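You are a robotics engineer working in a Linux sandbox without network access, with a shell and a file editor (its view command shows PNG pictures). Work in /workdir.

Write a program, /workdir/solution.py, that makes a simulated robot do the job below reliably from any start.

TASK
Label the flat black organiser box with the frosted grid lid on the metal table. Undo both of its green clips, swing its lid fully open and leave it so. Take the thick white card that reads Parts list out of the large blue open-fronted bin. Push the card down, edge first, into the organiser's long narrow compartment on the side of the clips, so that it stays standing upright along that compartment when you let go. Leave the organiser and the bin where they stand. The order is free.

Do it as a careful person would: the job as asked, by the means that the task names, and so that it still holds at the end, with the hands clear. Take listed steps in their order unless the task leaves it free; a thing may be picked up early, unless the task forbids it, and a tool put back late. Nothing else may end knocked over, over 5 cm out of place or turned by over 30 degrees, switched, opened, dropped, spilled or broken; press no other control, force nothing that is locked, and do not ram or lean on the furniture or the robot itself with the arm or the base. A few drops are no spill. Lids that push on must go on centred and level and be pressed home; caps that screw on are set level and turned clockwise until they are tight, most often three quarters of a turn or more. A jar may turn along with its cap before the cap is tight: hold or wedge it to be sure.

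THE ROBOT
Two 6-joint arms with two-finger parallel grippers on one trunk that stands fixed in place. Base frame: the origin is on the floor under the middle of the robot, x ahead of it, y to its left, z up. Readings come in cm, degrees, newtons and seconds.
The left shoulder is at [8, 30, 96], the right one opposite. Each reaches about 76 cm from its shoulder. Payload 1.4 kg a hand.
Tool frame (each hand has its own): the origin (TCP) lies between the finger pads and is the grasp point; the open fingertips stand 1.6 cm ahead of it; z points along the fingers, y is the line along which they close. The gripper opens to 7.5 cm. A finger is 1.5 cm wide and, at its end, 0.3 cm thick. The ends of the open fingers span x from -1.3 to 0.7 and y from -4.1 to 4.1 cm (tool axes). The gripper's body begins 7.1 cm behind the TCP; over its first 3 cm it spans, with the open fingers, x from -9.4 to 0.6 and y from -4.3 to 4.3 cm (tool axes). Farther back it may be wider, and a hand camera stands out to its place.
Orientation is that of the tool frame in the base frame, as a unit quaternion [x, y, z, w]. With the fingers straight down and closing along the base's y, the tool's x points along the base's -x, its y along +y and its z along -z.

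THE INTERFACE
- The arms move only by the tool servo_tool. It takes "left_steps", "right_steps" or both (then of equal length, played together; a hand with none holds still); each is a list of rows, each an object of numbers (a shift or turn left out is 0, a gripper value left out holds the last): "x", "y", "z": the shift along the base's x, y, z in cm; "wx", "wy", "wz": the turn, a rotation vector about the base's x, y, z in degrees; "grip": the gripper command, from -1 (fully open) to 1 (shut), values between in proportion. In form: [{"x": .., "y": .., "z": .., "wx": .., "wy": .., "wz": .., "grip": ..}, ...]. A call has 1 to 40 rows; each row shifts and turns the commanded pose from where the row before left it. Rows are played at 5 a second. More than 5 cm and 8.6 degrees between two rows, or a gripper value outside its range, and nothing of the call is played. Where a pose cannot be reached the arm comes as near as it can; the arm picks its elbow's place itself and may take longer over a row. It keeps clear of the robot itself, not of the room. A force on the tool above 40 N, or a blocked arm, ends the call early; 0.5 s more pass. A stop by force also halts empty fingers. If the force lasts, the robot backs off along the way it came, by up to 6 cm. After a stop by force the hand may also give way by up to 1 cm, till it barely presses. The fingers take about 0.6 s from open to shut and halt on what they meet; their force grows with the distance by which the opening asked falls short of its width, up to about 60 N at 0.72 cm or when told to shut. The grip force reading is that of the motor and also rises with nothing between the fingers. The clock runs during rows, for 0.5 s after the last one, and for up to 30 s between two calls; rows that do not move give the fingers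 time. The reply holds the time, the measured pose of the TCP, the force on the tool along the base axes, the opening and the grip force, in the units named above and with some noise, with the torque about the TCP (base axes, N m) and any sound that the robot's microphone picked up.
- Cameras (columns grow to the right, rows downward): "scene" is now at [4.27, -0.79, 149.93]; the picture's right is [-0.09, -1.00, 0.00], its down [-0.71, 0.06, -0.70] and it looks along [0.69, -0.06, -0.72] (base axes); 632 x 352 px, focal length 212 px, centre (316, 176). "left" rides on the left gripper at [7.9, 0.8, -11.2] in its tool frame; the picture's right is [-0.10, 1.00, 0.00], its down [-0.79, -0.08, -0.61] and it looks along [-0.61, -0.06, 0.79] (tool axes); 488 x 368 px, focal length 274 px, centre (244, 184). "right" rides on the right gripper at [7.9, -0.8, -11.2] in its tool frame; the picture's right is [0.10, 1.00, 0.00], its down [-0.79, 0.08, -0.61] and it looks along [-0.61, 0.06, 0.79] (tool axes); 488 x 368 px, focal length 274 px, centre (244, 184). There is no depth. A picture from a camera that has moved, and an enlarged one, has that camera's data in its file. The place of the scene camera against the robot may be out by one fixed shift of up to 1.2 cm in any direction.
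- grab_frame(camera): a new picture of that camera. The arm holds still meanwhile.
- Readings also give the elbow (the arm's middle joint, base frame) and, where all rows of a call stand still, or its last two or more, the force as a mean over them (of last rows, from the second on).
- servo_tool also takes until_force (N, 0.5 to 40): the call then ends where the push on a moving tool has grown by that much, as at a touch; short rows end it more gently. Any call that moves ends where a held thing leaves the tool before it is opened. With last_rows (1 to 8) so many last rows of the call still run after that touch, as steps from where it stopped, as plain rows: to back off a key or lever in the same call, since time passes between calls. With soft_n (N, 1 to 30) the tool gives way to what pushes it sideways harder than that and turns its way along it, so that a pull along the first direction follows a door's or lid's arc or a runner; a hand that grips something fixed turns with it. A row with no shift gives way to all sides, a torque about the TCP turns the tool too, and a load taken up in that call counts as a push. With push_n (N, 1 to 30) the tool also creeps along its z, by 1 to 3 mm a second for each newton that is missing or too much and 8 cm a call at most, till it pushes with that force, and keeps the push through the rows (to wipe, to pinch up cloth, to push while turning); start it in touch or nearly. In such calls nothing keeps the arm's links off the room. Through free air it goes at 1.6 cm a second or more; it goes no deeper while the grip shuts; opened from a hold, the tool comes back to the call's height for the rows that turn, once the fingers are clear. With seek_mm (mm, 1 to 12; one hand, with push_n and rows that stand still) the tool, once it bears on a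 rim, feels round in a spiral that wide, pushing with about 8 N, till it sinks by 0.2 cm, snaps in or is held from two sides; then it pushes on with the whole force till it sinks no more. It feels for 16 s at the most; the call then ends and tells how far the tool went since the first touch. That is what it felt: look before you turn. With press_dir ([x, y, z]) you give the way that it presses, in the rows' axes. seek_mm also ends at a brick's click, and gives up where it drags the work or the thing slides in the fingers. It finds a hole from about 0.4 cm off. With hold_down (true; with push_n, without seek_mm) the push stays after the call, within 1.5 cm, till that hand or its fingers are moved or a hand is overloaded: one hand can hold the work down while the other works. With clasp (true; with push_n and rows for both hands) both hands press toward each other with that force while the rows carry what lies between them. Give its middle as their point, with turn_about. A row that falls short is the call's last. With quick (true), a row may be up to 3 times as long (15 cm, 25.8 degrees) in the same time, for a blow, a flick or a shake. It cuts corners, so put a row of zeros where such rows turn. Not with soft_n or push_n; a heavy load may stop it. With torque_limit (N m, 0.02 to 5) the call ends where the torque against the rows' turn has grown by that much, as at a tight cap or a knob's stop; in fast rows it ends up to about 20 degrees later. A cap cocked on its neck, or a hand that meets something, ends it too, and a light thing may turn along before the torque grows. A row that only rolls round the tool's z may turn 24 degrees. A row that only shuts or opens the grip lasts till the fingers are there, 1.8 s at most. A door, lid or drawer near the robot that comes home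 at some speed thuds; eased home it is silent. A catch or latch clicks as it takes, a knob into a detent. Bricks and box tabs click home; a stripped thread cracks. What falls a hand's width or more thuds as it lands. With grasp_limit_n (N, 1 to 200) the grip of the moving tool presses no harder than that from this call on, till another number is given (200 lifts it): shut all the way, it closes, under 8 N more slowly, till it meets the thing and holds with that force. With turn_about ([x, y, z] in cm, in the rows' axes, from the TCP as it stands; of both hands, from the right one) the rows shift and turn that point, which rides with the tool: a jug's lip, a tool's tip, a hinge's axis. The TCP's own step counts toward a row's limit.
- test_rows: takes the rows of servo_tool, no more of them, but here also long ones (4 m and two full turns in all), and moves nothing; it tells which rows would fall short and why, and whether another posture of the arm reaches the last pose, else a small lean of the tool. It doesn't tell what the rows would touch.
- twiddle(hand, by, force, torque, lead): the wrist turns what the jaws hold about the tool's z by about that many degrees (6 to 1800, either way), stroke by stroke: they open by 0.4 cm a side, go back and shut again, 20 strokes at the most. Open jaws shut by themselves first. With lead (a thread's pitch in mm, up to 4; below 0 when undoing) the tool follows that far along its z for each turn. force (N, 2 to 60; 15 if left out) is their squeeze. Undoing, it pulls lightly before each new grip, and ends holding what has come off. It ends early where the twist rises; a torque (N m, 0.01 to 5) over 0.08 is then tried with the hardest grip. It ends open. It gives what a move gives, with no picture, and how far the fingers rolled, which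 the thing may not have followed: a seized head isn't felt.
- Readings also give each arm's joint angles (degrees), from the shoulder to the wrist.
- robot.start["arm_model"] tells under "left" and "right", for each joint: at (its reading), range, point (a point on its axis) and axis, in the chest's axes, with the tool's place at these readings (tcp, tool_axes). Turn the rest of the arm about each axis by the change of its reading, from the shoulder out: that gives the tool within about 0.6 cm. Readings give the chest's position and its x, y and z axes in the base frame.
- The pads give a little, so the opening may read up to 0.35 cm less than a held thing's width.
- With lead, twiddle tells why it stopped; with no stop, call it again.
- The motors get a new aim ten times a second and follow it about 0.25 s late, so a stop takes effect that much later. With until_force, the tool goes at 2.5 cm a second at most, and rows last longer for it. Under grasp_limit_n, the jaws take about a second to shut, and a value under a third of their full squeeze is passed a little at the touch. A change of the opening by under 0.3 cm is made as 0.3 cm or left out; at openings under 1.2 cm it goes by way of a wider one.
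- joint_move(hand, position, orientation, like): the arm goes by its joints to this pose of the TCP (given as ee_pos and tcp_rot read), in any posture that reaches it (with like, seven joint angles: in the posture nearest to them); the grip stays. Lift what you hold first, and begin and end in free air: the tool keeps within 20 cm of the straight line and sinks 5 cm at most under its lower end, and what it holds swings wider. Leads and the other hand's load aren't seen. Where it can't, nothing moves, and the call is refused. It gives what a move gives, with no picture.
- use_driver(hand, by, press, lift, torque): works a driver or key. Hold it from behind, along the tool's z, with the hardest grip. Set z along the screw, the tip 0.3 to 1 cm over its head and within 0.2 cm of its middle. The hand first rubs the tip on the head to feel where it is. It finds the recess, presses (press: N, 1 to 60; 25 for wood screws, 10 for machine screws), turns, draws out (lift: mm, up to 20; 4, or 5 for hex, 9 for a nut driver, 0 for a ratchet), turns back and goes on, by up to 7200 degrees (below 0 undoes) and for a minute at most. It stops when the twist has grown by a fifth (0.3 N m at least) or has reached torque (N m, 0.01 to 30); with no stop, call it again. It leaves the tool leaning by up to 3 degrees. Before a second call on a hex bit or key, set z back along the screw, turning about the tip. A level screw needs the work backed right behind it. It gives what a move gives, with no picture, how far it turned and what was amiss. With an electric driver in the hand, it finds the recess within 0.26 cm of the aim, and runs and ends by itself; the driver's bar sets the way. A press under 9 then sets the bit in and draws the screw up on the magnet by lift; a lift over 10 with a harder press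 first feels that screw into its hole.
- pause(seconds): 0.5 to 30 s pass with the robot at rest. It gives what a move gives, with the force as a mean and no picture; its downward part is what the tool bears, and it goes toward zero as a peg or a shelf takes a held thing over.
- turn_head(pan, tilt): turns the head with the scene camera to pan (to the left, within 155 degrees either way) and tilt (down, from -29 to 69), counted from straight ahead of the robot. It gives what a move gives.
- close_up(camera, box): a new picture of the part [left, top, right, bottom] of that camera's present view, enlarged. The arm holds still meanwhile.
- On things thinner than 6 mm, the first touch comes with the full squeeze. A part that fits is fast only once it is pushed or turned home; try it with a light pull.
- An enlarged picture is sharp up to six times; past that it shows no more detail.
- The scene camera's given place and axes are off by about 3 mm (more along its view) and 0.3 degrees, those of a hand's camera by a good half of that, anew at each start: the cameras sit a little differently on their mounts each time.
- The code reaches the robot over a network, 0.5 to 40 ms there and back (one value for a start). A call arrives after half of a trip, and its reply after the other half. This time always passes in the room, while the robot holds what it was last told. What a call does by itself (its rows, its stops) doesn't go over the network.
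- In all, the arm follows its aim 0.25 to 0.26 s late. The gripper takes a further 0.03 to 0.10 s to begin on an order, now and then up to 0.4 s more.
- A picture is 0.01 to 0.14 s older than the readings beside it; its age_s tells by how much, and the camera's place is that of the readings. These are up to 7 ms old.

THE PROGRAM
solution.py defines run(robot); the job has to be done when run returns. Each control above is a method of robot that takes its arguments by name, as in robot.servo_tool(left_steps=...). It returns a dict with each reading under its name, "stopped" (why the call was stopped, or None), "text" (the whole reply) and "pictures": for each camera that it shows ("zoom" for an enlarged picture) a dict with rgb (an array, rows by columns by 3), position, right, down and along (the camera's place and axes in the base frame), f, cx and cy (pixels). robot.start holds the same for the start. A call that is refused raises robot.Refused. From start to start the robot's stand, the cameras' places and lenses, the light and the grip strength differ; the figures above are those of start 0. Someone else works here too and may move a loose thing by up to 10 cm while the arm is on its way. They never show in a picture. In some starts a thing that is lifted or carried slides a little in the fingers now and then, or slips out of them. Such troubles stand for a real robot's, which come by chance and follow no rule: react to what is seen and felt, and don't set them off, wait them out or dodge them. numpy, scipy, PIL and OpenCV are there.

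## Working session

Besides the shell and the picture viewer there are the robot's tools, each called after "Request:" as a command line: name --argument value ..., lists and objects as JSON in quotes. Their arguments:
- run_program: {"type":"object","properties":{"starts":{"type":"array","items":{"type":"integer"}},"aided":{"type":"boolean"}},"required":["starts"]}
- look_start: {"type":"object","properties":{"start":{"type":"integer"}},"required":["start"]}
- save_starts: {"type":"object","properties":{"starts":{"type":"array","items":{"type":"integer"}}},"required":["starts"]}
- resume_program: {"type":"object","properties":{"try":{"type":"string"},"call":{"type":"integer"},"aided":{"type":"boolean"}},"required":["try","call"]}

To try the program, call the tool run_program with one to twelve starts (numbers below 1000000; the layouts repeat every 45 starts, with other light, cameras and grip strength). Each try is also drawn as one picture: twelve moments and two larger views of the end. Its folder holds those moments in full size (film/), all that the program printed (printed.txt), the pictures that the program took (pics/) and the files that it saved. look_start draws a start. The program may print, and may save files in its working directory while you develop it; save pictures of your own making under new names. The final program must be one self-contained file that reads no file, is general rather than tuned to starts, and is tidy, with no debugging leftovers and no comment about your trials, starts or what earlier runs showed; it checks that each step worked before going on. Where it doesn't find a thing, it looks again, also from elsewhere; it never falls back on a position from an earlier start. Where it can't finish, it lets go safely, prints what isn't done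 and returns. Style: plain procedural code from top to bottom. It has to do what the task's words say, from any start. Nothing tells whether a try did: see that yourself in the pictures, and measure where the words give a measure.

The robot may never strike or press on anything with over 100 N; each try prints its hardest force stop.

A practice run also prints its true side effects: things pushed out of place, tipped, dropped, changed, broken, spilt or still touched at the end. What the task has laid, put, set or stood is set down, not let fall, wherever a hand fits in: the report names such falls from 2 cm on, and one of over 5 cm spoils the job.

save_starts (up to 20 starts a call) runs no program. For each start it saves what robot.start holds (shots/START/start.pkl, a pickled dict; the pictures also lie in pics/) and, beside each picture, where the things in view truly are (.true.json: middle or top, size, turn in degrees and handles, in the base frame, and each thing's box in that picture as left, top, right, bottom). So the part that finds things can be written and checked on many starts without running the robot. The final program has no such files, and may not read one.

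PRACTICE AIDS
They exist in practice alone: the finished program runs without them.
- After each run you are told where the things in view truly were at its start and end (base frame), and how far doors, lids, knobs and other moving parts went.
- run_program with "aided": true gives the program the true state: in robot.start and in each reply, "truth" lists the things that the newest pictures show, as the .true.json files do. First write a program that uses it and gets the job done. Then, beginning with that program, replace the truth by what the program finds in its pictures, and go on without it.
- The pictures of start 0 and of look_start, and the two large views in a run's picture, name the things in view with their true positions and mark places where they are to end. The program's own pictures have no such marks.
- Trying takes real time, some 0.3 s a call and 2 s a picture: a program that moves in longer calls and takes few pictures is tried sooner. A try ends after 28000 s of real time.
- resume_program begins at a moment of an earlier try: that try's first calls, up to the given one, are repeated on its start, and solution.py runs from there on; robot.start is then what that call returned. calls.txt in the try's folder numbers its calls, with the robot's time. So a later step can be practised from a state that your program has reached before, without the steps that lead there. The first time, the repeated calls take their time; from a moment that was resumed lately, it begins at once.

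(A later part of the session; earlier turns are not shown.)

Request:
run_program --starts '[117,118,119,120,121,122,123,124,125,126,127,128]'

```text
start 117: the program ran to its end; ended at 198 s after 174 calls; force stops 0; side effects: none; picture: runs/073_start117/film.png
truly, at the start (base frame, cm): near organiser front clip middle [45.7, -18.0, 89.3], turned to 0.0 degrees (shut 0.0, open 75.0); near organiser rear clip middle [45.7, -2.0, 89.3], turned to 0.0 degrees (shut 0.0, open 75.0); near organiser lid middle [53.6, -10.0, 90.4], turned to -0.0 degrees (shut 0.0, open 105.0); parts manual middle [56.0, 13.9, 93.6], turned -90.0 degrees; near organiser compartment top [50.3, -10.0, 85.4], turned 0.0 degrees; parts organiser middle [54.0, -10.0, 87.5], turned 0.0 degrees; stacking bin middle [56.0, 22.0, 91.2], turned -90.0 degrees; front pull cord middle [73.7, -17.5, 86.1]; lid pull block middle [78.5, -16.2, 86.8], turned -90.0 degrees; rear pull cord middle [80.5, -16.0, 86.2]; cabinet latch middle [42.6, 59.7, 59.5], turned to -0.0 degrees (shut 0.0, open 90.0); control cabinet door middle [43.0, 37.1, 47.0], turned to 0.0 degrees (shut 0.0, open 115.0)
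truly, at the end (base frame, cm): near organiser front clip middle [44.9, -18.2, 87.0], turned to 75.0 degrees (shut 0.0, open 75.0); near organiser rear clip middle [45.0, -2.2, 87.0], turned to 75.0 degrees (shut 0.0, open 75.0); near organiser lid middle [64.3, -10.3, 97.8], turned to 105.0 degrees (shut 0.0, open 105.0); parts manual middle [51.2, -10.6, 93.6], turned 179.0 degrees; near organiser compartment top [51.1, -10.2, 85.4], turned 0.0 degrees; stacking bin middle [56.0, 22.0, 91.2], turned -90.0 degrees; parts organiser middle [54.8, -10.2, 87.5], turned 0.0 degrees
truly, parts that move: near organiser front clip turns from 0 (shut) to 75 (open) degrees: 0 at the start, 0 to 75 on the way, 75 at the end; near organiser rear clip turns from 0 (shut) to 75 (open) degrees: 0 at the start, 0 to 75 on the way, 75 at the end; near organiser lid turns from 0 (shut) to 105 (open) degrees: -0 at the start, -0 to 105 on the way, 105 at the end; cabinet latch turns from 0 (shut) to 90 (open) degrees: -0 at the start, -0 to -0 on the way, -0 at the end; control cabinet door turns from 0 (shut) to 115 (open) degrees: 0 at the start, 0 to 0 on the way, 0 at the end; waffle iron lid turns from 0 (shut) to 100 (open) degrees: -0 at the start, -0 to -0 on the way, -0 at the end; browning dial turns from 0 (shut) to 240 (open) degrees: 0 at the start, 0 to 0 on the way, 0 at the end
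The clips are undone, the lid is open and the card stands in the organiser.

start 118: the program ran to its end; ended at 205 s after 173 calls; force stops 0; side effects: none; picture: runs/073_start118/film.png
truly, at the start (base frame, cm): near organiser front clip middle [50.7, -18.0, 89.3], turned to 0.0 degrees (shut 0.0, open 75.0); near organiser rear clip middle [50.7, -2.0, 89.3], turned to 0.0 degrees (shut 0.0, open 75.0); near organiser lid middle [58.6, -10.0, 90.4], turned to -0.0 degrees (shut 0.0, open 105.0); parts manual middle [61.0, 13.9, 93.6], turned -90.0 degrees; near organiser compartment top [55.3, -10.0, 85.4], turned 0.0 degrees; stacking bin middle [61.0, 22.0, 91.2], turned -90.0 degrees; parts organiser middle [59.0, -10.0, 87.5], turned 0.0 degrees; front pull cord middle [78.7, -17.5, 86.1]; cabinet latch middle [47.6, 59.7, 59.5], turned to -0.0 degrees (shut 0.0, open 90.0); control cabinet door middle [48.0, 37.1, 47.0], turned to 0.0 degrees (shut 0.0, open 115.0); round flask middle [81.8, 39.5, 91.8], turned -90.0 degrees
truly, at the end (base frame, cm): near organiser front clip middle [51.5, -18.2, 87.0], turned to 75.0 degrees (shut 0.0, open 75.0); near organiser rear clip middle [50.6, -2.2, 87.0], turned to 75.0 degrees (shut 0.0, open 75.0); near organiser lid middle [70.4, -9.2, 97.8], turned to 105.0 degrees (shut 0.0, open 105.0); parts manual middle [57.5, -10.6, 93.6], turned -177.0 degrees; near organiser compartment top [57.2, -9.9, 85.4], turned 3.0 degrees; stacking bin middle [61.0, 22.0, 91.2], turned -90.0 degrees
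truly, parts that move: near organiser front clip turns from 0 (shut) to 75 (open) degrees: 0 at the start, 0 to 75 on the way, 75 at the end; near organiser rear clip turns from 0 (shut) to 75 (open) degrees: 0 at the start, 0 to 75 on the way, 75 at the end; near organiser lid turns from 0 (shut) to 105 (open) degrees: -0 at the start, -0 to 105 on the way, 105 at the end; cabinet latch turns from 0 (shut) to 90 (open) degrees: -0 at the start, -0 to -0 on the way, -0 at the end; control cabinet door turns from 0 (shut) to 115 (open) degrees: 0 at the start, 0 to 0 on the way, 0 at the end; waffle iron lid turns from 0 (shut) to 100 (open) degrees: -0 at the start, -0 to -0 on the way, -0 at the end; browning dial turns from 0 (shut) to 240 (open) degrees: 0 at the start, 0 to 0 on the way, 0 at the end
The clips are undone, the lid is open and the card stands in the organiser.

start 119: the program ran to its end; ended at 186 s after 166 calls; force stops 0; side effects: none; picture: runs/073_start119/film.png
truly, at the start (base frame, cm): near organiser front clip middle [40.7, -18.0, 89.3], turned to 0.0 degrees (shut 0.0, open 75.0); near organiser rear clip middle [40.7, -2.0, 89.3], turned to 0.0 degrees (shut 0.0, open 75.0); near organiser lid middle [48.6, -10.0, 90.4], turned to -0.0 degrees (shut 0.0, open 105.0); parts manual middle [51.0, 13.9, 93.6], turned -90.0 degrees; parts organiser middle [49.0, -10.0, 87.5], turned 0.0 degrees; stacking bin middle [51.0, 22.0, 91.2], turned -90.0 degrees; front pull cord middle [68.7, -17.5, 86.1]; lid pull block middle [73.5, -16.2, 86.8], turned -90.0 degrees; rear pull cord middle [75.5, -16.0, 86.2]; waffle iron lid middle [79.5, -34.6, 92.5], turned to -0.0 degrees (shut 0.0, open 100.0); waffle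 iron middle [79.9, -34.6, 87.7], turned -90.0 degrees; browning dial middle [80.5, -34.6, 95.4], turned to 0.0 degrees (shut 0.0, open 240.0); cabinet latch middle [37.6, 59.7, 59.5], turned to -0.0 degrees (shut 0.0, open 90.0); round flask middle [71.8, 39.5, 91.8], turned -90.0 degrees; control cabinet door middle [38.0, 37.1, 47.0], turned to 0.0 degrees (shut 0.0, open 115.0); paper towel middle [82.8, -34.0, 85.0], its own corners [[65.8, -23.0, 85.0], [65.8, -45.0, 85.0], [99.8, -45.0, 85.0], [99.8, -23.0, 85.0]], 100% lying open
truly, at the end (base frame, cm): near organiser front clip middle [40.0, -18.2, 87.0], turned to 75.0 degrees (shut 0.0, open 75.0); near organiser rear clip middle [39.8, -2.2, 87.0], turned to 75.0 degrees (shut 0.0, open 75.0); near organiser lid middle [59.3, -10.0, 97.8], turned to 105.0 degrees (shut 0.0, open 105.0); parts manual middle [46.1, -10.6, 93.6], turned -180.0 degrees; near organiser compartment top [46.0, -10.2, 85.4], turned 1.0 degrees; stacking bin middle [51.0, 22.0, 91.2], turned -90.0 degrees; parts organiser middle [49.7, -10.1, 87.5], turned 1.0 degrees
truly, parts that move: near organiser front clip turns from 0 (shut) to 75 (open) degrees: 0 at the start, 0 to 75 on the way, 75 at the end; near organiser rear clip turns from 0 (shut) to 75 (open) degrees: 0 at the start, 0 to 75 on the way, 75 at the end; near organiser lid turns from 0 (shut) to 105 (open) degrees: -0 at the start, -0 to 105 on the way, 105 at the end; waffle iron lid turns from 0 (shut) to 100 (open) degrees: -0 at the start, -0 to -0 on the way, -0 at the end; browning dial turns from 0 (shut) to 240 (open) degrees: 0 at the start, 0 to 0 on the way, 0 at the end; cabinet latch turns from 0 (shut) to 90 (open) degrees: -0 at the start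, -0 to -0 on the way, -0 at the end; control cabinet door turns from 0 (shut) to 115 (open) degrees: 0 at the start, 0 to 0 on the way, 0 at the end
The clips are undone, the lid is open and the card stands in the organiser.

start 120: the program ran to its end; ended at 192 s after 170 calls; force stops 0; side effects: none; picture: runs/073_start120/film.png
truly, at the start (base frame, cm): near organiser front clip middle [40.7, -13.0, 89.3], turned to 0.0 degrees (shut 0.0, open 75.0); near organiser rear clip middle [40.7, 3.0, 89.3], turned to 0.0 degrees (shut 0.0, open 75.0); near organiser lid middle [48.6, -5.0, 90.4], turned to -0.0 degrees (shut 0.0, open 105.0); parts manual middle [51.0, 18.9, 93.6], turned -90.0 degrees; stacking bin middle [51.1, 27.0, 91.2], turned -90.0 degrees; parts organiser middle [49.0, -5.0, 87.5], turned 0.0 degrees; front pull cord middle [68.7, -12.5, 86.1]; lid pull block middle [73.5, -11.2, 86.8], turned -90.0 degrees; waffle iron lid middle [79.5, -29.6, 92.5], turned to -0.0 degrees (shut 0.0, open 100.0); waffle iron middle [79.9, -29.6, 87.7], turned -90.0 degrees; rear pull cord middle [75.5, -11.0, 86.2]; browning dial middle [80.5, -29.6, 95.4], turned to 0.0 degrees (shut 0.0, open 240.0); paper towel middle [82.8, -29.0, 85.0], its own corners [[65.8, -18.0, 85.0], [65.8, -40.0, 85.0], [99.8, -40.0, 85.0], [99.8, -18.0, 85.0]], 100% lying open; round flask middle [71.8, 44.5, 91.8], turned -90.0 degrees; control cabinet door middle [38.0, 42.1, 47.0], turned to 0.0 degrees (shut 0.0, open 115.0)
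truly, at the end (base frame, cm): near organiser front clip middle [39.9, -13.1, 87.0], turned to 75.0 degrees (shut 0.0, open 75.0); near organiser rear clip middle [39.7, 2.9, 87.0], turned to 75.0 degrees (shut 0.0, open 75.0); near organiser lid middle [59.2, -4.8, 97.8], turned to 105.0 degrees (shut 0.0, open 105.0); parts manual middle [45.9, -5.4, 93.6], turned -179.0 degrees; near organiser compartment top [45.9, -5.0, 85.4], turned 1.0 degrees; stacking bin middle [51.1, 27.0, 91.2], turned -90.0 degrees; parts organiser middle [49.6, -4.9, 87.5], turned 1.0 degrees
truly, parts that move: near organiser front clip turns from 0 (shut) to 75 (open) degrees: 0 at the start, 0 to 75 on the way, 75 at the end; near organiser rear clip turns from 0 (shut) to 75 (open) degrees: 0 at the start, 0 to 75 on the way, 75 at the end; near organiser lid turns from 0 (shut) to 105 (open) degrees: -0 at the start, -0 to 105 on the way, 105 at the end; waffle iron lid turns from 0 (shut) to 100 (open) degrees: -0 at the start, -0 to -0 on the way, -0 at the end; browning dial turns from 0 (shut) to 240 (open) degrees: 0 at the start, 0 to 0 on the way, 0 at the end; control cabinet door turns from 0 (shut) to 115 (open) degrees: 0 at the start, 0 to 0 on the way, 0 at the end
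The clips are undone, the lid is open and the card stands in the organiser.

start 121: the program ran to its end; ended at 191 s after 161 calls; force stops 0; side effects: none; picture: runs/073_start121/film.png
truly, at the start (base frame, cm): near organiser front clip middle [45.7, -23.0, 89.3], turned to 0.0 degrees (shut 0.0, open 75.0); near organiser rear clip middle [45.7, -7.0, 89.3], turned to 0.0 degrees (shut 0.0, open 75.0); near organiser lid middle [53.6, -15.0, 90.4], turned to -0.0 degrees (shut 0.0, open 105.0); parts manual middle [56.0, 8.9, 93.6], turned -90.0 degrees; parts organiser middle [54.0, -15.0, 87.5], turned 0.0 degrees; stacking bin middle [56.0, 17.0, 91.2], turned -90.0 degrees; front pull cord middle [73.7, -22.5, 86.1]; lid pull block middle [78.5, -21.2, 86.8], turned -90.0 degrees; cabinet latch middle [42.6, 54.7, 59.5], turned to -0.0 degrees (shut 0.0, open 90.0); rear pull cord middle [80.5, -21.0, 86.2]; control cabinet door middle [43.0, 32.1, 47.0], turned to 0.0 degrees (shut 0.0, open 115.0)
truly, at the end (base frame, cm): near organiser front clip middle [44.9, -23.0, 87.0], turned to 75.0 degrees (shut 0.0, open 75.0); near organiser rear clip middle [44.5, -7.0, 87.0], turned to 75.0 degrees (shut 0.0, open 75.0); near organiser lid middle [64.1, -14.5, 97.8], turned to 105.0 degrees (shut 0.0, open 105.0); parts manual middle [51.8, -15.0, 93.6], turned -177.0 degrees; near organiser compartment top [50.8, -14.9, 85.4], turned 2.0 degrees; parts organiser middle [54.5, -14.8, 87.5], turned 2.0 degrees; stacking bin middle [56.0, 17.0, 91.2], turned -90.0 degrees
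truly, parts that move: near organiser front clip turns from 0 (shut) to 75 (open) degrees: 0 at the start, 0 to 75 on the way, 75 at the end; near organiser rear clip turns from 0 (shut) to 75 (open) degrees: 0 at the start, 0 to 75 on the way, 75 at the end; near organiser lid turns from 0 (shut) to 105 (open) degrees: -0 at the start, -0 to 105 on the way, 105 at the end; cabinet latch turns from 0 (shut) to 90 (open) degrees: -0 at the start, -0 to -0 on the way, -0 at the end; control cabinet door turns from 0 (shut) to 115 (open) degrees: 0 at the start, 0 to 0 on the way, 0 at the end; waffle iron lid turns from 0 (shut) to 100 (open) degrees: -0 at the start, -0 to -0 on the way, -0 at the end; browning dial turns from 0 (shut) to 240 (open) degrees: 0 at the start, 0 to 0 on the way, 0 at the end
The clips are undone, the lid is open and the card stands in the organiser.

start 122: the program ran to its end; ended at 194 s after 169 calls; force stops 0; side effects: none; picture: runs/073_start122/film.png
truly, at the start (base frame, cm): near organiser front clip middle [45.7, -18.0, 89.3], turned to 0.0 degrees (shut 0.0, open 75.0); near organiser rear clip middle [45.7, -2.0, 89.3], turned to 0.0 degrees (shut 0.0, open 75.0); near organiser lid middle [53.6, -10.0, 90.4], turned to -0.0 degrees (shut 0.0, open 105.0); parts manual middle [56.0, 13.9, 93.6], turned -90.0 degrees; near organiser compartment top [50.3, -10.0, 85.4], turned 0.0 degrees; parts organiser middle [54.0, -10.0, 87.5], turned 0.0 degrees; stacking bin middle [56.0, 22.0, 91.2], turned -90.0 degrees; front pull cord middle [73.7, -17.5, 86.1]; lid pull block middle [78.5, -16.2, 86.8], turned -90.0 degrees; cabinet latch middle [42.6, 59.7, 59.5], turned to -0.0 degrees (shut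 0.0, open 90.0); rear pull cord middle [80.5, -16.0, 86.2]; control cabinet door middle [43.0, 37.1, 47.0], turned to 0.0 degrees (shut 0.0, open 115.0)
truly, at the end (base frame, cm): near organiser front clip middle [44.9, -18.3, 87.0], turned to 75.0 degrees (shut 0.0, open 75.0); near organiser rear clip middle [44.4, -2.3, 87.0], turned to 75.0 degrees (shut 0.0, open 75.0); near organiser lid middle [64.0, -9.8, 97.8], turned to 105.0 degrees (shut 0.0, open 105.0); parts manual middle [51.2, -10.5, 93.6], turned -178.0 degrees; near organiser compartment top [50.8, -10.1, 85.4], turned 2.0 degrees; stacking bin middle [56.0, 22.0, 91.2], turned -90.0 degrees; parts organiser middle [54.5, -10.0, 87.5], turned 2.0 degrees
truly, parts that move: near organiser front clip turns from 0 (shut) to 75 (open) degrees: 0 at the start, 0 to 75 on the way, 75 at the end; near organiser rear clip turns from 0 (shut) to 75 (open) degrees: 0 at the start, 0 to 75 on the way, 75 at the end; near organiser lid turns from 0 (shut) to 105 (open) degrees: -0 at the start, -0 to 105 on the way, 105 at the end; cabinet latch turns from 0 (shut) to 90 (open) degrees: -0 at the start, -0 to -0 on the way, -0 at the end; control cabinet door turns from 0 (shut) to 115 (open) degrees: 0 at the start, 0 to 0 on the way, 0 at the end; waffle iron lid turns from 0 (shut) to 100 (open) degrees: -0 at the start, -0 to -0 on the way, -0 at the end; browning dial turns from 0 (shut) to 240 (open) degrees: 0 at the start, 0 to 0 on the way, 0 at the end
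The clips are undone, the lid is open and the card stands in the organiser.

start 123: the program ran to its end; ended at 195 s after 169 calls; force stops 0; side effects: none; picture: runs/073_start123/film.png
truly, at the start (base frame, cm): near organiser front clip middle [50.7, -18.0, 89.3], turned to 0.0 degrees (shut 0.0, open 75.0); near organiser rear clip middle [50.7, -2.0, 89.3], turned to 0.0 degrees (shut 0.0, open 75.0); near organiser lid middle [58.6, -10.0, 90.4], turned to -0.0 degrees (shut 0.0, open 105.0); parts manual middle [61.0, 13.9, 93.6], turned -90.0 degrees; stacking bin middle [61.0, 22.0, 91.2], turned -90.0 degrees; parts organiser middle [59.0, -10.0, 87.5], turned 0.0 degrees; front pull cord middle [78.7, -17.5, 86.1]; cabinet latch middle [47.6, 59.7, 59.5], turned to -0.0 degrees (shut 0.0, open 90.0); control cabinet door middle [48.0, 37.1, 47.0], turned to 0.0 degrees (shut 0.0, open 115.0); round flask middle [81.8, 39.5, 91.8], turned -90.0 degrees
truly, at the end (base frame, cm): near organiser front clip middle [49.8, -18.2, 87.0], turned to 75.0 degrees (shut 0.0, open 75.0); near organiser rear clip middle [49.7, -2.2, 87.0], turned to 75.0 degrees (shut 0.0, open 75.0); near organiser lid middle [69.1, -10.2, 97.8], turned to 105.0 degrees (shut 0.0, open 105.0); parts manual middle [56.3, -10.7, 93.6], turned -180.0 degrees; near organiser compartment top [55.9, -10.2, 85.4], turned 0.0 degrees; stacking bin middle [61.0, 22.0, 91.2], turned -90.0 degrees
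truly, parts that move: near organiser front clip turns from 0 (shut) to 75 (open) degrees: 0 at the start, 0 to 75 on the way, 75 at the end; near organiser rear clip turns from 0 (shut) to 75 (open) degrees: 0 at the start, 0 to 75 on the way, 75 at the end; near organiser lid turns from 0 (shut) to 105 (open) degrees: -0 at the start, -0 to 105 on the way, 105 at the end; cabinet latch turns from 0 (shut) to 90 (open) degrees: -0 at the start, -0 to -0 on the way, -0 at the end; control cabinet door turns from 0 (shut) to 115 (open) degrees: 0 at the start, 0 to 0 on the way, 0 at the end; waffle iron lid turns from 0 (shut) to 100 (open) degrees: -0 at the start, -0 to -0 on the way, -0 at the end; browning dial turns from 0 (shut) to 240 (open) degrees: 0 at the start, 0 to 0 on the way, 0 at the end
The clips are undone, the lid is open and the card stands in the organiser.

start 124: the program ran to its end; ended at 192 s after 174 calls; force stops 0; side effects: none; picture: runs/073_start124/film.png
truly, at the start (base frame, cm): near organiser front clip middle [40.7, -18.0, 89.3], turned to 0.0 degrees (shut 0.0, open 75.0); near organiser rear clip middle [40.7, -2.0, 89.3], turned to 0.0 degrees (shut 0.0, open 75.0); near organiser lid middle [48.6, -10.0, 90.4], turned to -0.0 degrees (shut 0.0, open 105.0); parts manual middle [51.0, 13.9, 93.6], turned -90.0 degrees; parts organiser middle [49.0, -10.0, 87.5], turned 0.0 degrees; stacking bin middle [51.0, 22.0, 91.2], turned -90.0 degrees; front pull cord middle [68.7, -17.5, 86.1]; lid pull block middle [73.5, -16.2, 86.8], turned -90.0 degrees; rear pull cord middle [75.5, -16.0, 86.2]; waffle iron lid middle [79.5, -34.6, 92.5], turned to -0.0 degrees (shut 0.0, open 100.0); waffle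 iron middle [79.9, -34.6, 87.7], turned -90.0 degrees; cabinet latch middle [37.6, 59.7, 59.5], turned to -0.0 degrees (shut 0.0, open 90.0); browning dial middle [80.5, -34.6, 95.4], turned to 0.0 degrees (shut 0.0, open 240.0); round flask middle [71.8, 39.5, 91.8], turned -90.0 degrees; control cabinet door middle [38.0, 37.1, 47.0], turned to 0.0 degrees (shut 0.0, open 115.0); paper towel middle [82.8, -34.0, 85.0], its own corners [[65.8, -23.0, 85.0], [65.8, -45.0, 85.0], [99.8, -45.0, 85.0], [99.8, -23.0, 85.0]], 100% lying open
truly, at the end (base frame, cm): near organiser front clip middle [39.3, -18.0, 87.0], turned to 74.4 degrees (shut 0.0, open 75.0); near organiser rear clip middle [39.3, -2.0, 87.0], turned to 75.0 degrees (shut 0.0, open 75.0); near organiser lid middle [58.7, -10.0, 97.8], turned to 105.0 degrees (shut 0.0, open 105.0); parts manual middle [45.5, -9.9, 93.6], turned 180.0 degrees; near organiser compartment top [45.4, -10.0, 85.4], turned 0.0 degrees; stacking bin middle [51.0, 22.0, 91.2], turned -90.0 degrees; parts organiser middle [49.1, -10.0, 87.5], turned 0.0 degrees
truly, parts that move: near organiser front clip turns from 0 (shut) to 75 (open) degrees: 0 at the start, 0 to 74.4 on the way, 74.4 at the end; near organiser rear clip turns from 0 (shut) to 75 (open) degrees: 0 at the start, 0 to 75 on the way, 75 at the end; near organiser lid turns from 0 (shut) to 105 (open) degrees: -0 at the start, -0 to 105 on the way, 105 at the end; waffle iron lid turns from 0 (shut) to 100 (open) degrees: -0 at the start, -0 to -0 on the way, -0 at the end; cabinet latch turns from 0 (shut) to 90 (open) degrees: -0 at the start, -0 to -0 on the way, -0 at the end; browning dial turns from 0 (shut) to 240 (open) degrees: 0 at the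 start, 0 to 0 on the way, 0 at the end; control cabinet door turns from 0 (shut) to 115 (open) degrees: 0 at the start, 0 to 0 on the way, 0 at the end
The clips are undone, the lid is open and the card stands in the organiser.

start 125: the program ran to its end; ended at 193 s after 170 calls; force stops 0; side effects: none; picture: runs/073_start125/film.png
truly, at the start (base frame, cm): near organiser front clip middle [45.7, -23.0, 89.3], turned to 0.0 degrees (shut 0.0, open 75.0); near organiser rear clip middle [45.7, -7.0, 89.3], turned to 0.0 degrees (shut 0.0, open 75.0); near organiser lid middle [53.6, -15.0, 90.4], turned to -0.0 degrees (shut 0.0, open 105.0); parts manual middle [56.0, 8.9, 93.6], turned -90.0 degrees; parts organiser middle [54.0, -15.0, 87.5], turned 0.0 degrees; stacking bin middle [56.0, 17.0, 91.2], turned -90.0 degrees; front pull cord middle [73.7, -22.5, 86.1]; lid pull block middle [78.5, -21.2, 86.8], turned -90.0 degrees; cabinet latch middle [42.6, 54.7, 59.5], turned to -0.0 degrees (shut 0.0, open 90.0); rear pull cord middle [80.5, -21.0, 86.2]; control cabinet door middle [43.0, 32.1, 47.0], turned to 0.0 degrees (shut 0.0, open 115.0)
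truly, at the end (base frame, cm): near organiser front clip middle [44.9, -23.4, 87.0], turned to 75.0 degrees (shut 0.0, open 75.0); near organiser rear clip middle [44.5, -7.4, 87.0], turned to 75.0 degrees (shut 0.0, open 75.0); near organiser lid middle [64.1, -14.8, 97.8], turned to 105.0 degrees (shut 0.0, open 105.0); parts manual middle [51.4, -15.8, 93.6], turned -179.0 degrees; near organiser compartment top [50.8, -15.2, 85.4], turned 2.0 degrees; stacking bin middle [56.0, 17.0, 91.2], turned -90.0 degrees; parts organiser middle [54.5, -15.1, 87.5], turned 2.0 degrees
truly, parts that move: near organiser front clip turns from 0 (shut) to 75 (open) degrees: 0 at the start, 0 to 75 on the way, 75 at the end; near organiser rear clip turns from 0 (shut) to 75 (open) degrees: 0 at the start, 0 to 75 on the way, 75 at the end; near organiser lid turns from 0 (shut) to 105 (open) degrees: -0 at the start, -0 to 105 on the way, 105 at the end; cabinet latch turns from 0 (shut) to 90 (open) degrees: -0 at the start, -0 to -0 on the way, -0 at the end; control cabinet door turns from 0 (shut) to 115 (open) degrees: 0 at the start, 0 to 0 on the way, 0 at the end; waffle iron lid turns from 0 (shut) to 100 (open) degrees: -0 at the start, -0 to -0 on the way, -0 at the end; browning dial turns from 0 (shut) to 240 (open) degrees: 0 at the start, 0 to 0 on the way, 0 at the end
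The clips are undone, the lid is open and the card stands in the organiser.

start 126: the program ran to its end; ended at 196 s after 173 calls; force stops 0; side effects: none; picture: runs/073_start126/film.png
truly, at the start (base frame, cm): near organiser front clip middle [45.7, -18.0, 89.3], turned to 0.0 degrees (shut 0.0, open 75.0); near organiser rear clip middle [45.7, -2.0, 89.3], turned to 0.0 degrees (shut 0.0, open 75.0); near organiser lid middle [53.6, -10.0, 90.4], turned to -0.0 degrees (shut 0.0, open 105.0); parts manual middle [56.0, 13.9, 93.6], turned -90.0 degrees; near organiser compartment top [50.3, -10.0, 85.4], turned 0.0 degrees; parts organiser middle [54.0, -10.0, 87.5], turned 0.0 degrees; stacking bin middle [56.0, 22.0, 91.2], turned -90.0 degrees; front pull cord middle [73.7, -17.5, 86.1]; lid pull block middle [78.5, -16.2, 86.8], turned -90.0 degrees; rear pull cord middle [80.5, -16.0, 86.2]; cabinet latch middle [42.6, 59.7, 59.5], turned to -0.0 degrees (shut 0.0, open 90.0); control cabinet door middle [43.0, 37.1, 47.0], turned to 0.0 degrees (shut 0.0, open 115.0)
truly, at the end (base frame, cm): near organiser front clip middle [44.6, -18.2, 87.0], turned to 75.0 degrees (shut 0.0, open 75.0); near organiser rear clip middle [44.4, -2.2, 87.0], turned to 75.0 degrees (shut 0.0, open 75.0); near organiser lid middle [63.9, -9.9, 97.8], turned to 105.0 degrees (shut 0.0, open 105.0); parts manual middle [51.3, -10.6, 93.6], turned -179.0 degrees; near organiser compartment top [50.6, -10.1, 85.4], turned 1.0 degrees; stacking bin middle [56.0, 22.0, 91.2], turned -90.0 degrees; parts organiser middle [54.3, -10.0, 87.5], turned 1.0 degrees
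truly, parts that move: near organiser front clip turns from 0 (shut) to 75 (open) degrees: 0 at the start, 0 to 75 on the way, 75 at the end; near organiser rear clip turns from 0 (shut) to 75 (open) degrees: 0 at the start, 0 to 75 on the way, 75 at the end; near organiser lid turns from 0 (shut) to 105 (open) degrees: -0 at the start, -0 to 105 on the way, 105 at the end; cabinet latch turns from 0 (shut) to 90 (open) degrees: -0 at the start, -0 to -0 on the way, -0 at the end; control cabinet door turns from 0 (shut) to 115 (open) degrees: 0 at the start, 0 to 0 on the way, 0 at the end; waffle iron lid turns from 0 (shut) to 100 (open) degrees: -0 at the start, -0 to -0 on the way, -0 at the end; browning dial turns from 0 (shut) to 240 (open) degrees: 0 at the start, 0 to 0 on the way, 0 at the end
The clips are undone, the lid is open and the card stands in the organiser.

start 127: the program ran to its end; ended at 199 s after 171 calls; force stops 0; side effects: none; picture: runs/073_start127/film.png
truly, at the start (base frame, cm): near organiser front clip middle [50.7, -18.0, 89.3], turned to 0.0 degrees (shut 0.0, open 75.0); near organiser rear clip middle [50.7, -2.0, 89.3], turned to 0.0 degrees (shut 0.0, open 75.0); near organiser lid middle [58.6, -10.0, 90.4], turned to -0.0 degrees (shut 0.0, open 105.0); parts manual middle [61.0, 13.9, 93.6], turned -90.0 degrees; near organiser compartment top [55.3, -10.0, 85.4], turned 0.0 degrees; stacking bin middle [61.0, 22.0, 91.2], turned -90.0 degrees; parts organiser middle [59.0, -10.0, 87.5], turned 0.0 degrees; front pull cord middle [78.7, -17.5, 86.1]; cabinet latch middle [47.6, 59.7, 59.5], turned to -0.0 degrees (shut 0.0, open 90.0); control cabinet door middle [48.0, 37.1, 47.0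], turned to 0.0 degrees (shut 0.0, open 115.0); round flask middle [81.8, 39.5, 91.8], turned -90.0 degrees
truly, at the end (base frame, cm): near organiser front clip middle [51.2, -18.5, 87.0], turned to 75.0 degrees (shut 0.0, open 75.0); near organiser rear clip middle [50.2, -2.5, 87.0], turned to 75.0 degrees (shut 0.0, open 75.0); near organiser lid middle [70.0, -9.3, 97.8], turned to 105.0 degrees (shut 0.0, open 105.0); parts manual middle [57.6, -10.7, 93.6], turned -176.0 degrees; near organiser compartment top [56.8, -10.1, 85.4], turned 4.0 degrees; stacking bin middle [61.0, 22.0, 91.2], turned -90.0 degrees
truly, parts that move: near organiser front clip turns from 0 (shut) to 75 (open) degrees: 0 at the start, 0 to 75 on the way, 75 at the end; near organiser rear clip turns from 0 (shut) to 75 (open) degrees: 0 at the start, 0 to 75 on the way, 75 at the end; near organiser lid turns from 0 (shut) to 105 (open) degrees: -0 at the start, -0 to 105 on the way, 105 at the end; cabinet latch turns from 0 (shut) to 90 (open) degrees: -0 at the start, -0 to -0 on the way, -0 at the end; control cabinet door turns from 0 (shut) to 115 (open) degrees: 0 at the start, 0 to 0 on the way, 0 at the end; waffle iron lid turns from 0 (shut) to 100 (open) degrees: -0 at the start, -0 to -0 on the way, -0 at the end; browning dial turns from 0 (shut) to 240 (open) degrees: 0 at the start, 0 to 0 on the way, 0 at the end
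The clips are undone, the lid is open and the card stands in the organiser.

start 128: the program ran to its end; ended at 201 s after 174 calls; force stops 0; side effects: none; picture: runs/073_start128/film.png
truly, at the start (base frame, cm): near organiser front clip middle [40.7, -18.0, 89.3], turned to 0.0 degrees (shut 0.0, open 75.0); near organiser rear clip middle [40.7, -2.0, 89.3], turned to 0.0 degrees (shut 0.0, open 75.0); near organiser lid middle [48.6, -10.0, 90.4], turned to -0.0 degrees (shut 0.0, open 105.0); parts manual middle [51.0, 13.9, 93.6], turned -90.0 degrees; parts organiser middle [49.0, -10.0, 87.5], turned 0.0 degrees; stacking bin middle [51.0, 22.0, 91.2], turned -90.0 degrees; front pull cord middle [68.7, -17.5, 86.1]; lid pull block middle [73.5, -16.2, 86.8], turned -90.0 degrees; rear pull cord middle [75.5, -16.0, 86.2]; waffle iron lid middle [79.5, -34.6, 92.5], turned to -0.0 degrees (shut 0.0, open 100.0); waffle iron middle [79.9, -34.6, 87.7], turned -90.0 degrees; browning dial middle [80.5, -34.6, 95.4], turned to 0.0 degrees (shut 0.0, open 240.0); cabinet latch middle [37.6, 59.7, 59.5], turned to -0.0 degrees (shut 0.0, open 90.0); round flask middle [71.8, 39.5, 91.8], turned -90.0 degrees; control cabinet door middle [38.0, 37.1, 47.0], turned to 0.0 degrees (shut 0.0, open 115.0); paper towel middle [82.8, -34.0, 85.0], its own corners [[65.8, -23.0, 85.0], [65.8, -45.0, 85.0], [99.8, -45.0, 85.0], [99.8, -23.0, 85.0]], 100% lying open
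truly, at the end (base frame, cm): near organiser front clip middle [39.5, -18.0, 87.0], turned to 75.0 degrees (shut 0.0, open 75.0); near organiser rear clip middle [39.3, -2.0, 87.0], turned to 75.0 degrees (shut 0.0, open 75.0); near organiser lid middle [58.8, -9.9, 97.8], turned to 105.0 degrees (shut 0.0, open 105.0); parts manual middle [46.1, -10.5, 93.6], turned -179.0 degrees; near organiser compartment top [45.5, -10.0, 85.4], turned 0.0 degrees; stacking bin middle [51.0, 22.0, 91.2], turned -90.0 degrees; parts organiser middle [49.2, -10.0, 87.5], turned 0.0 degrees
truly, parts that move: near organiser front clip turns from 0 (shut) to 75 (open) degrees: 0 at the start, 0 to 75 on the way, 75 at the end; near organiser rear clip turns from 0 (shut) to 75 (open) degrees: 0 at the start, 0 to 75 on the way, 75 at the end; near organiser lid turns from 0 (shut) to 105 (open) degrees: -0 at the start, -0 to 105 on the way, 105 at the end; waffle iron lid turns from 0 (shut) to 100 (open) degrees: -0 at the start, -0 to -0 on the way, -0 at the end; browning dial turns from 0 (shut) to 240 (open) degrees: 0 at the start, 0 to 0 on the way, 0 at the end; cabinet latch turns from 0 (shut) to 90 (open) degrees: -0 at the start, -0 to -0 on the way, -0 at the end; control cabinet door turns from 0 (shut) to 115 (open) degrees: 0 at the start, 0 to 0 on the way, 0 at the end
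The clips are undone, the lid is open and the card stands in the organiser.
```

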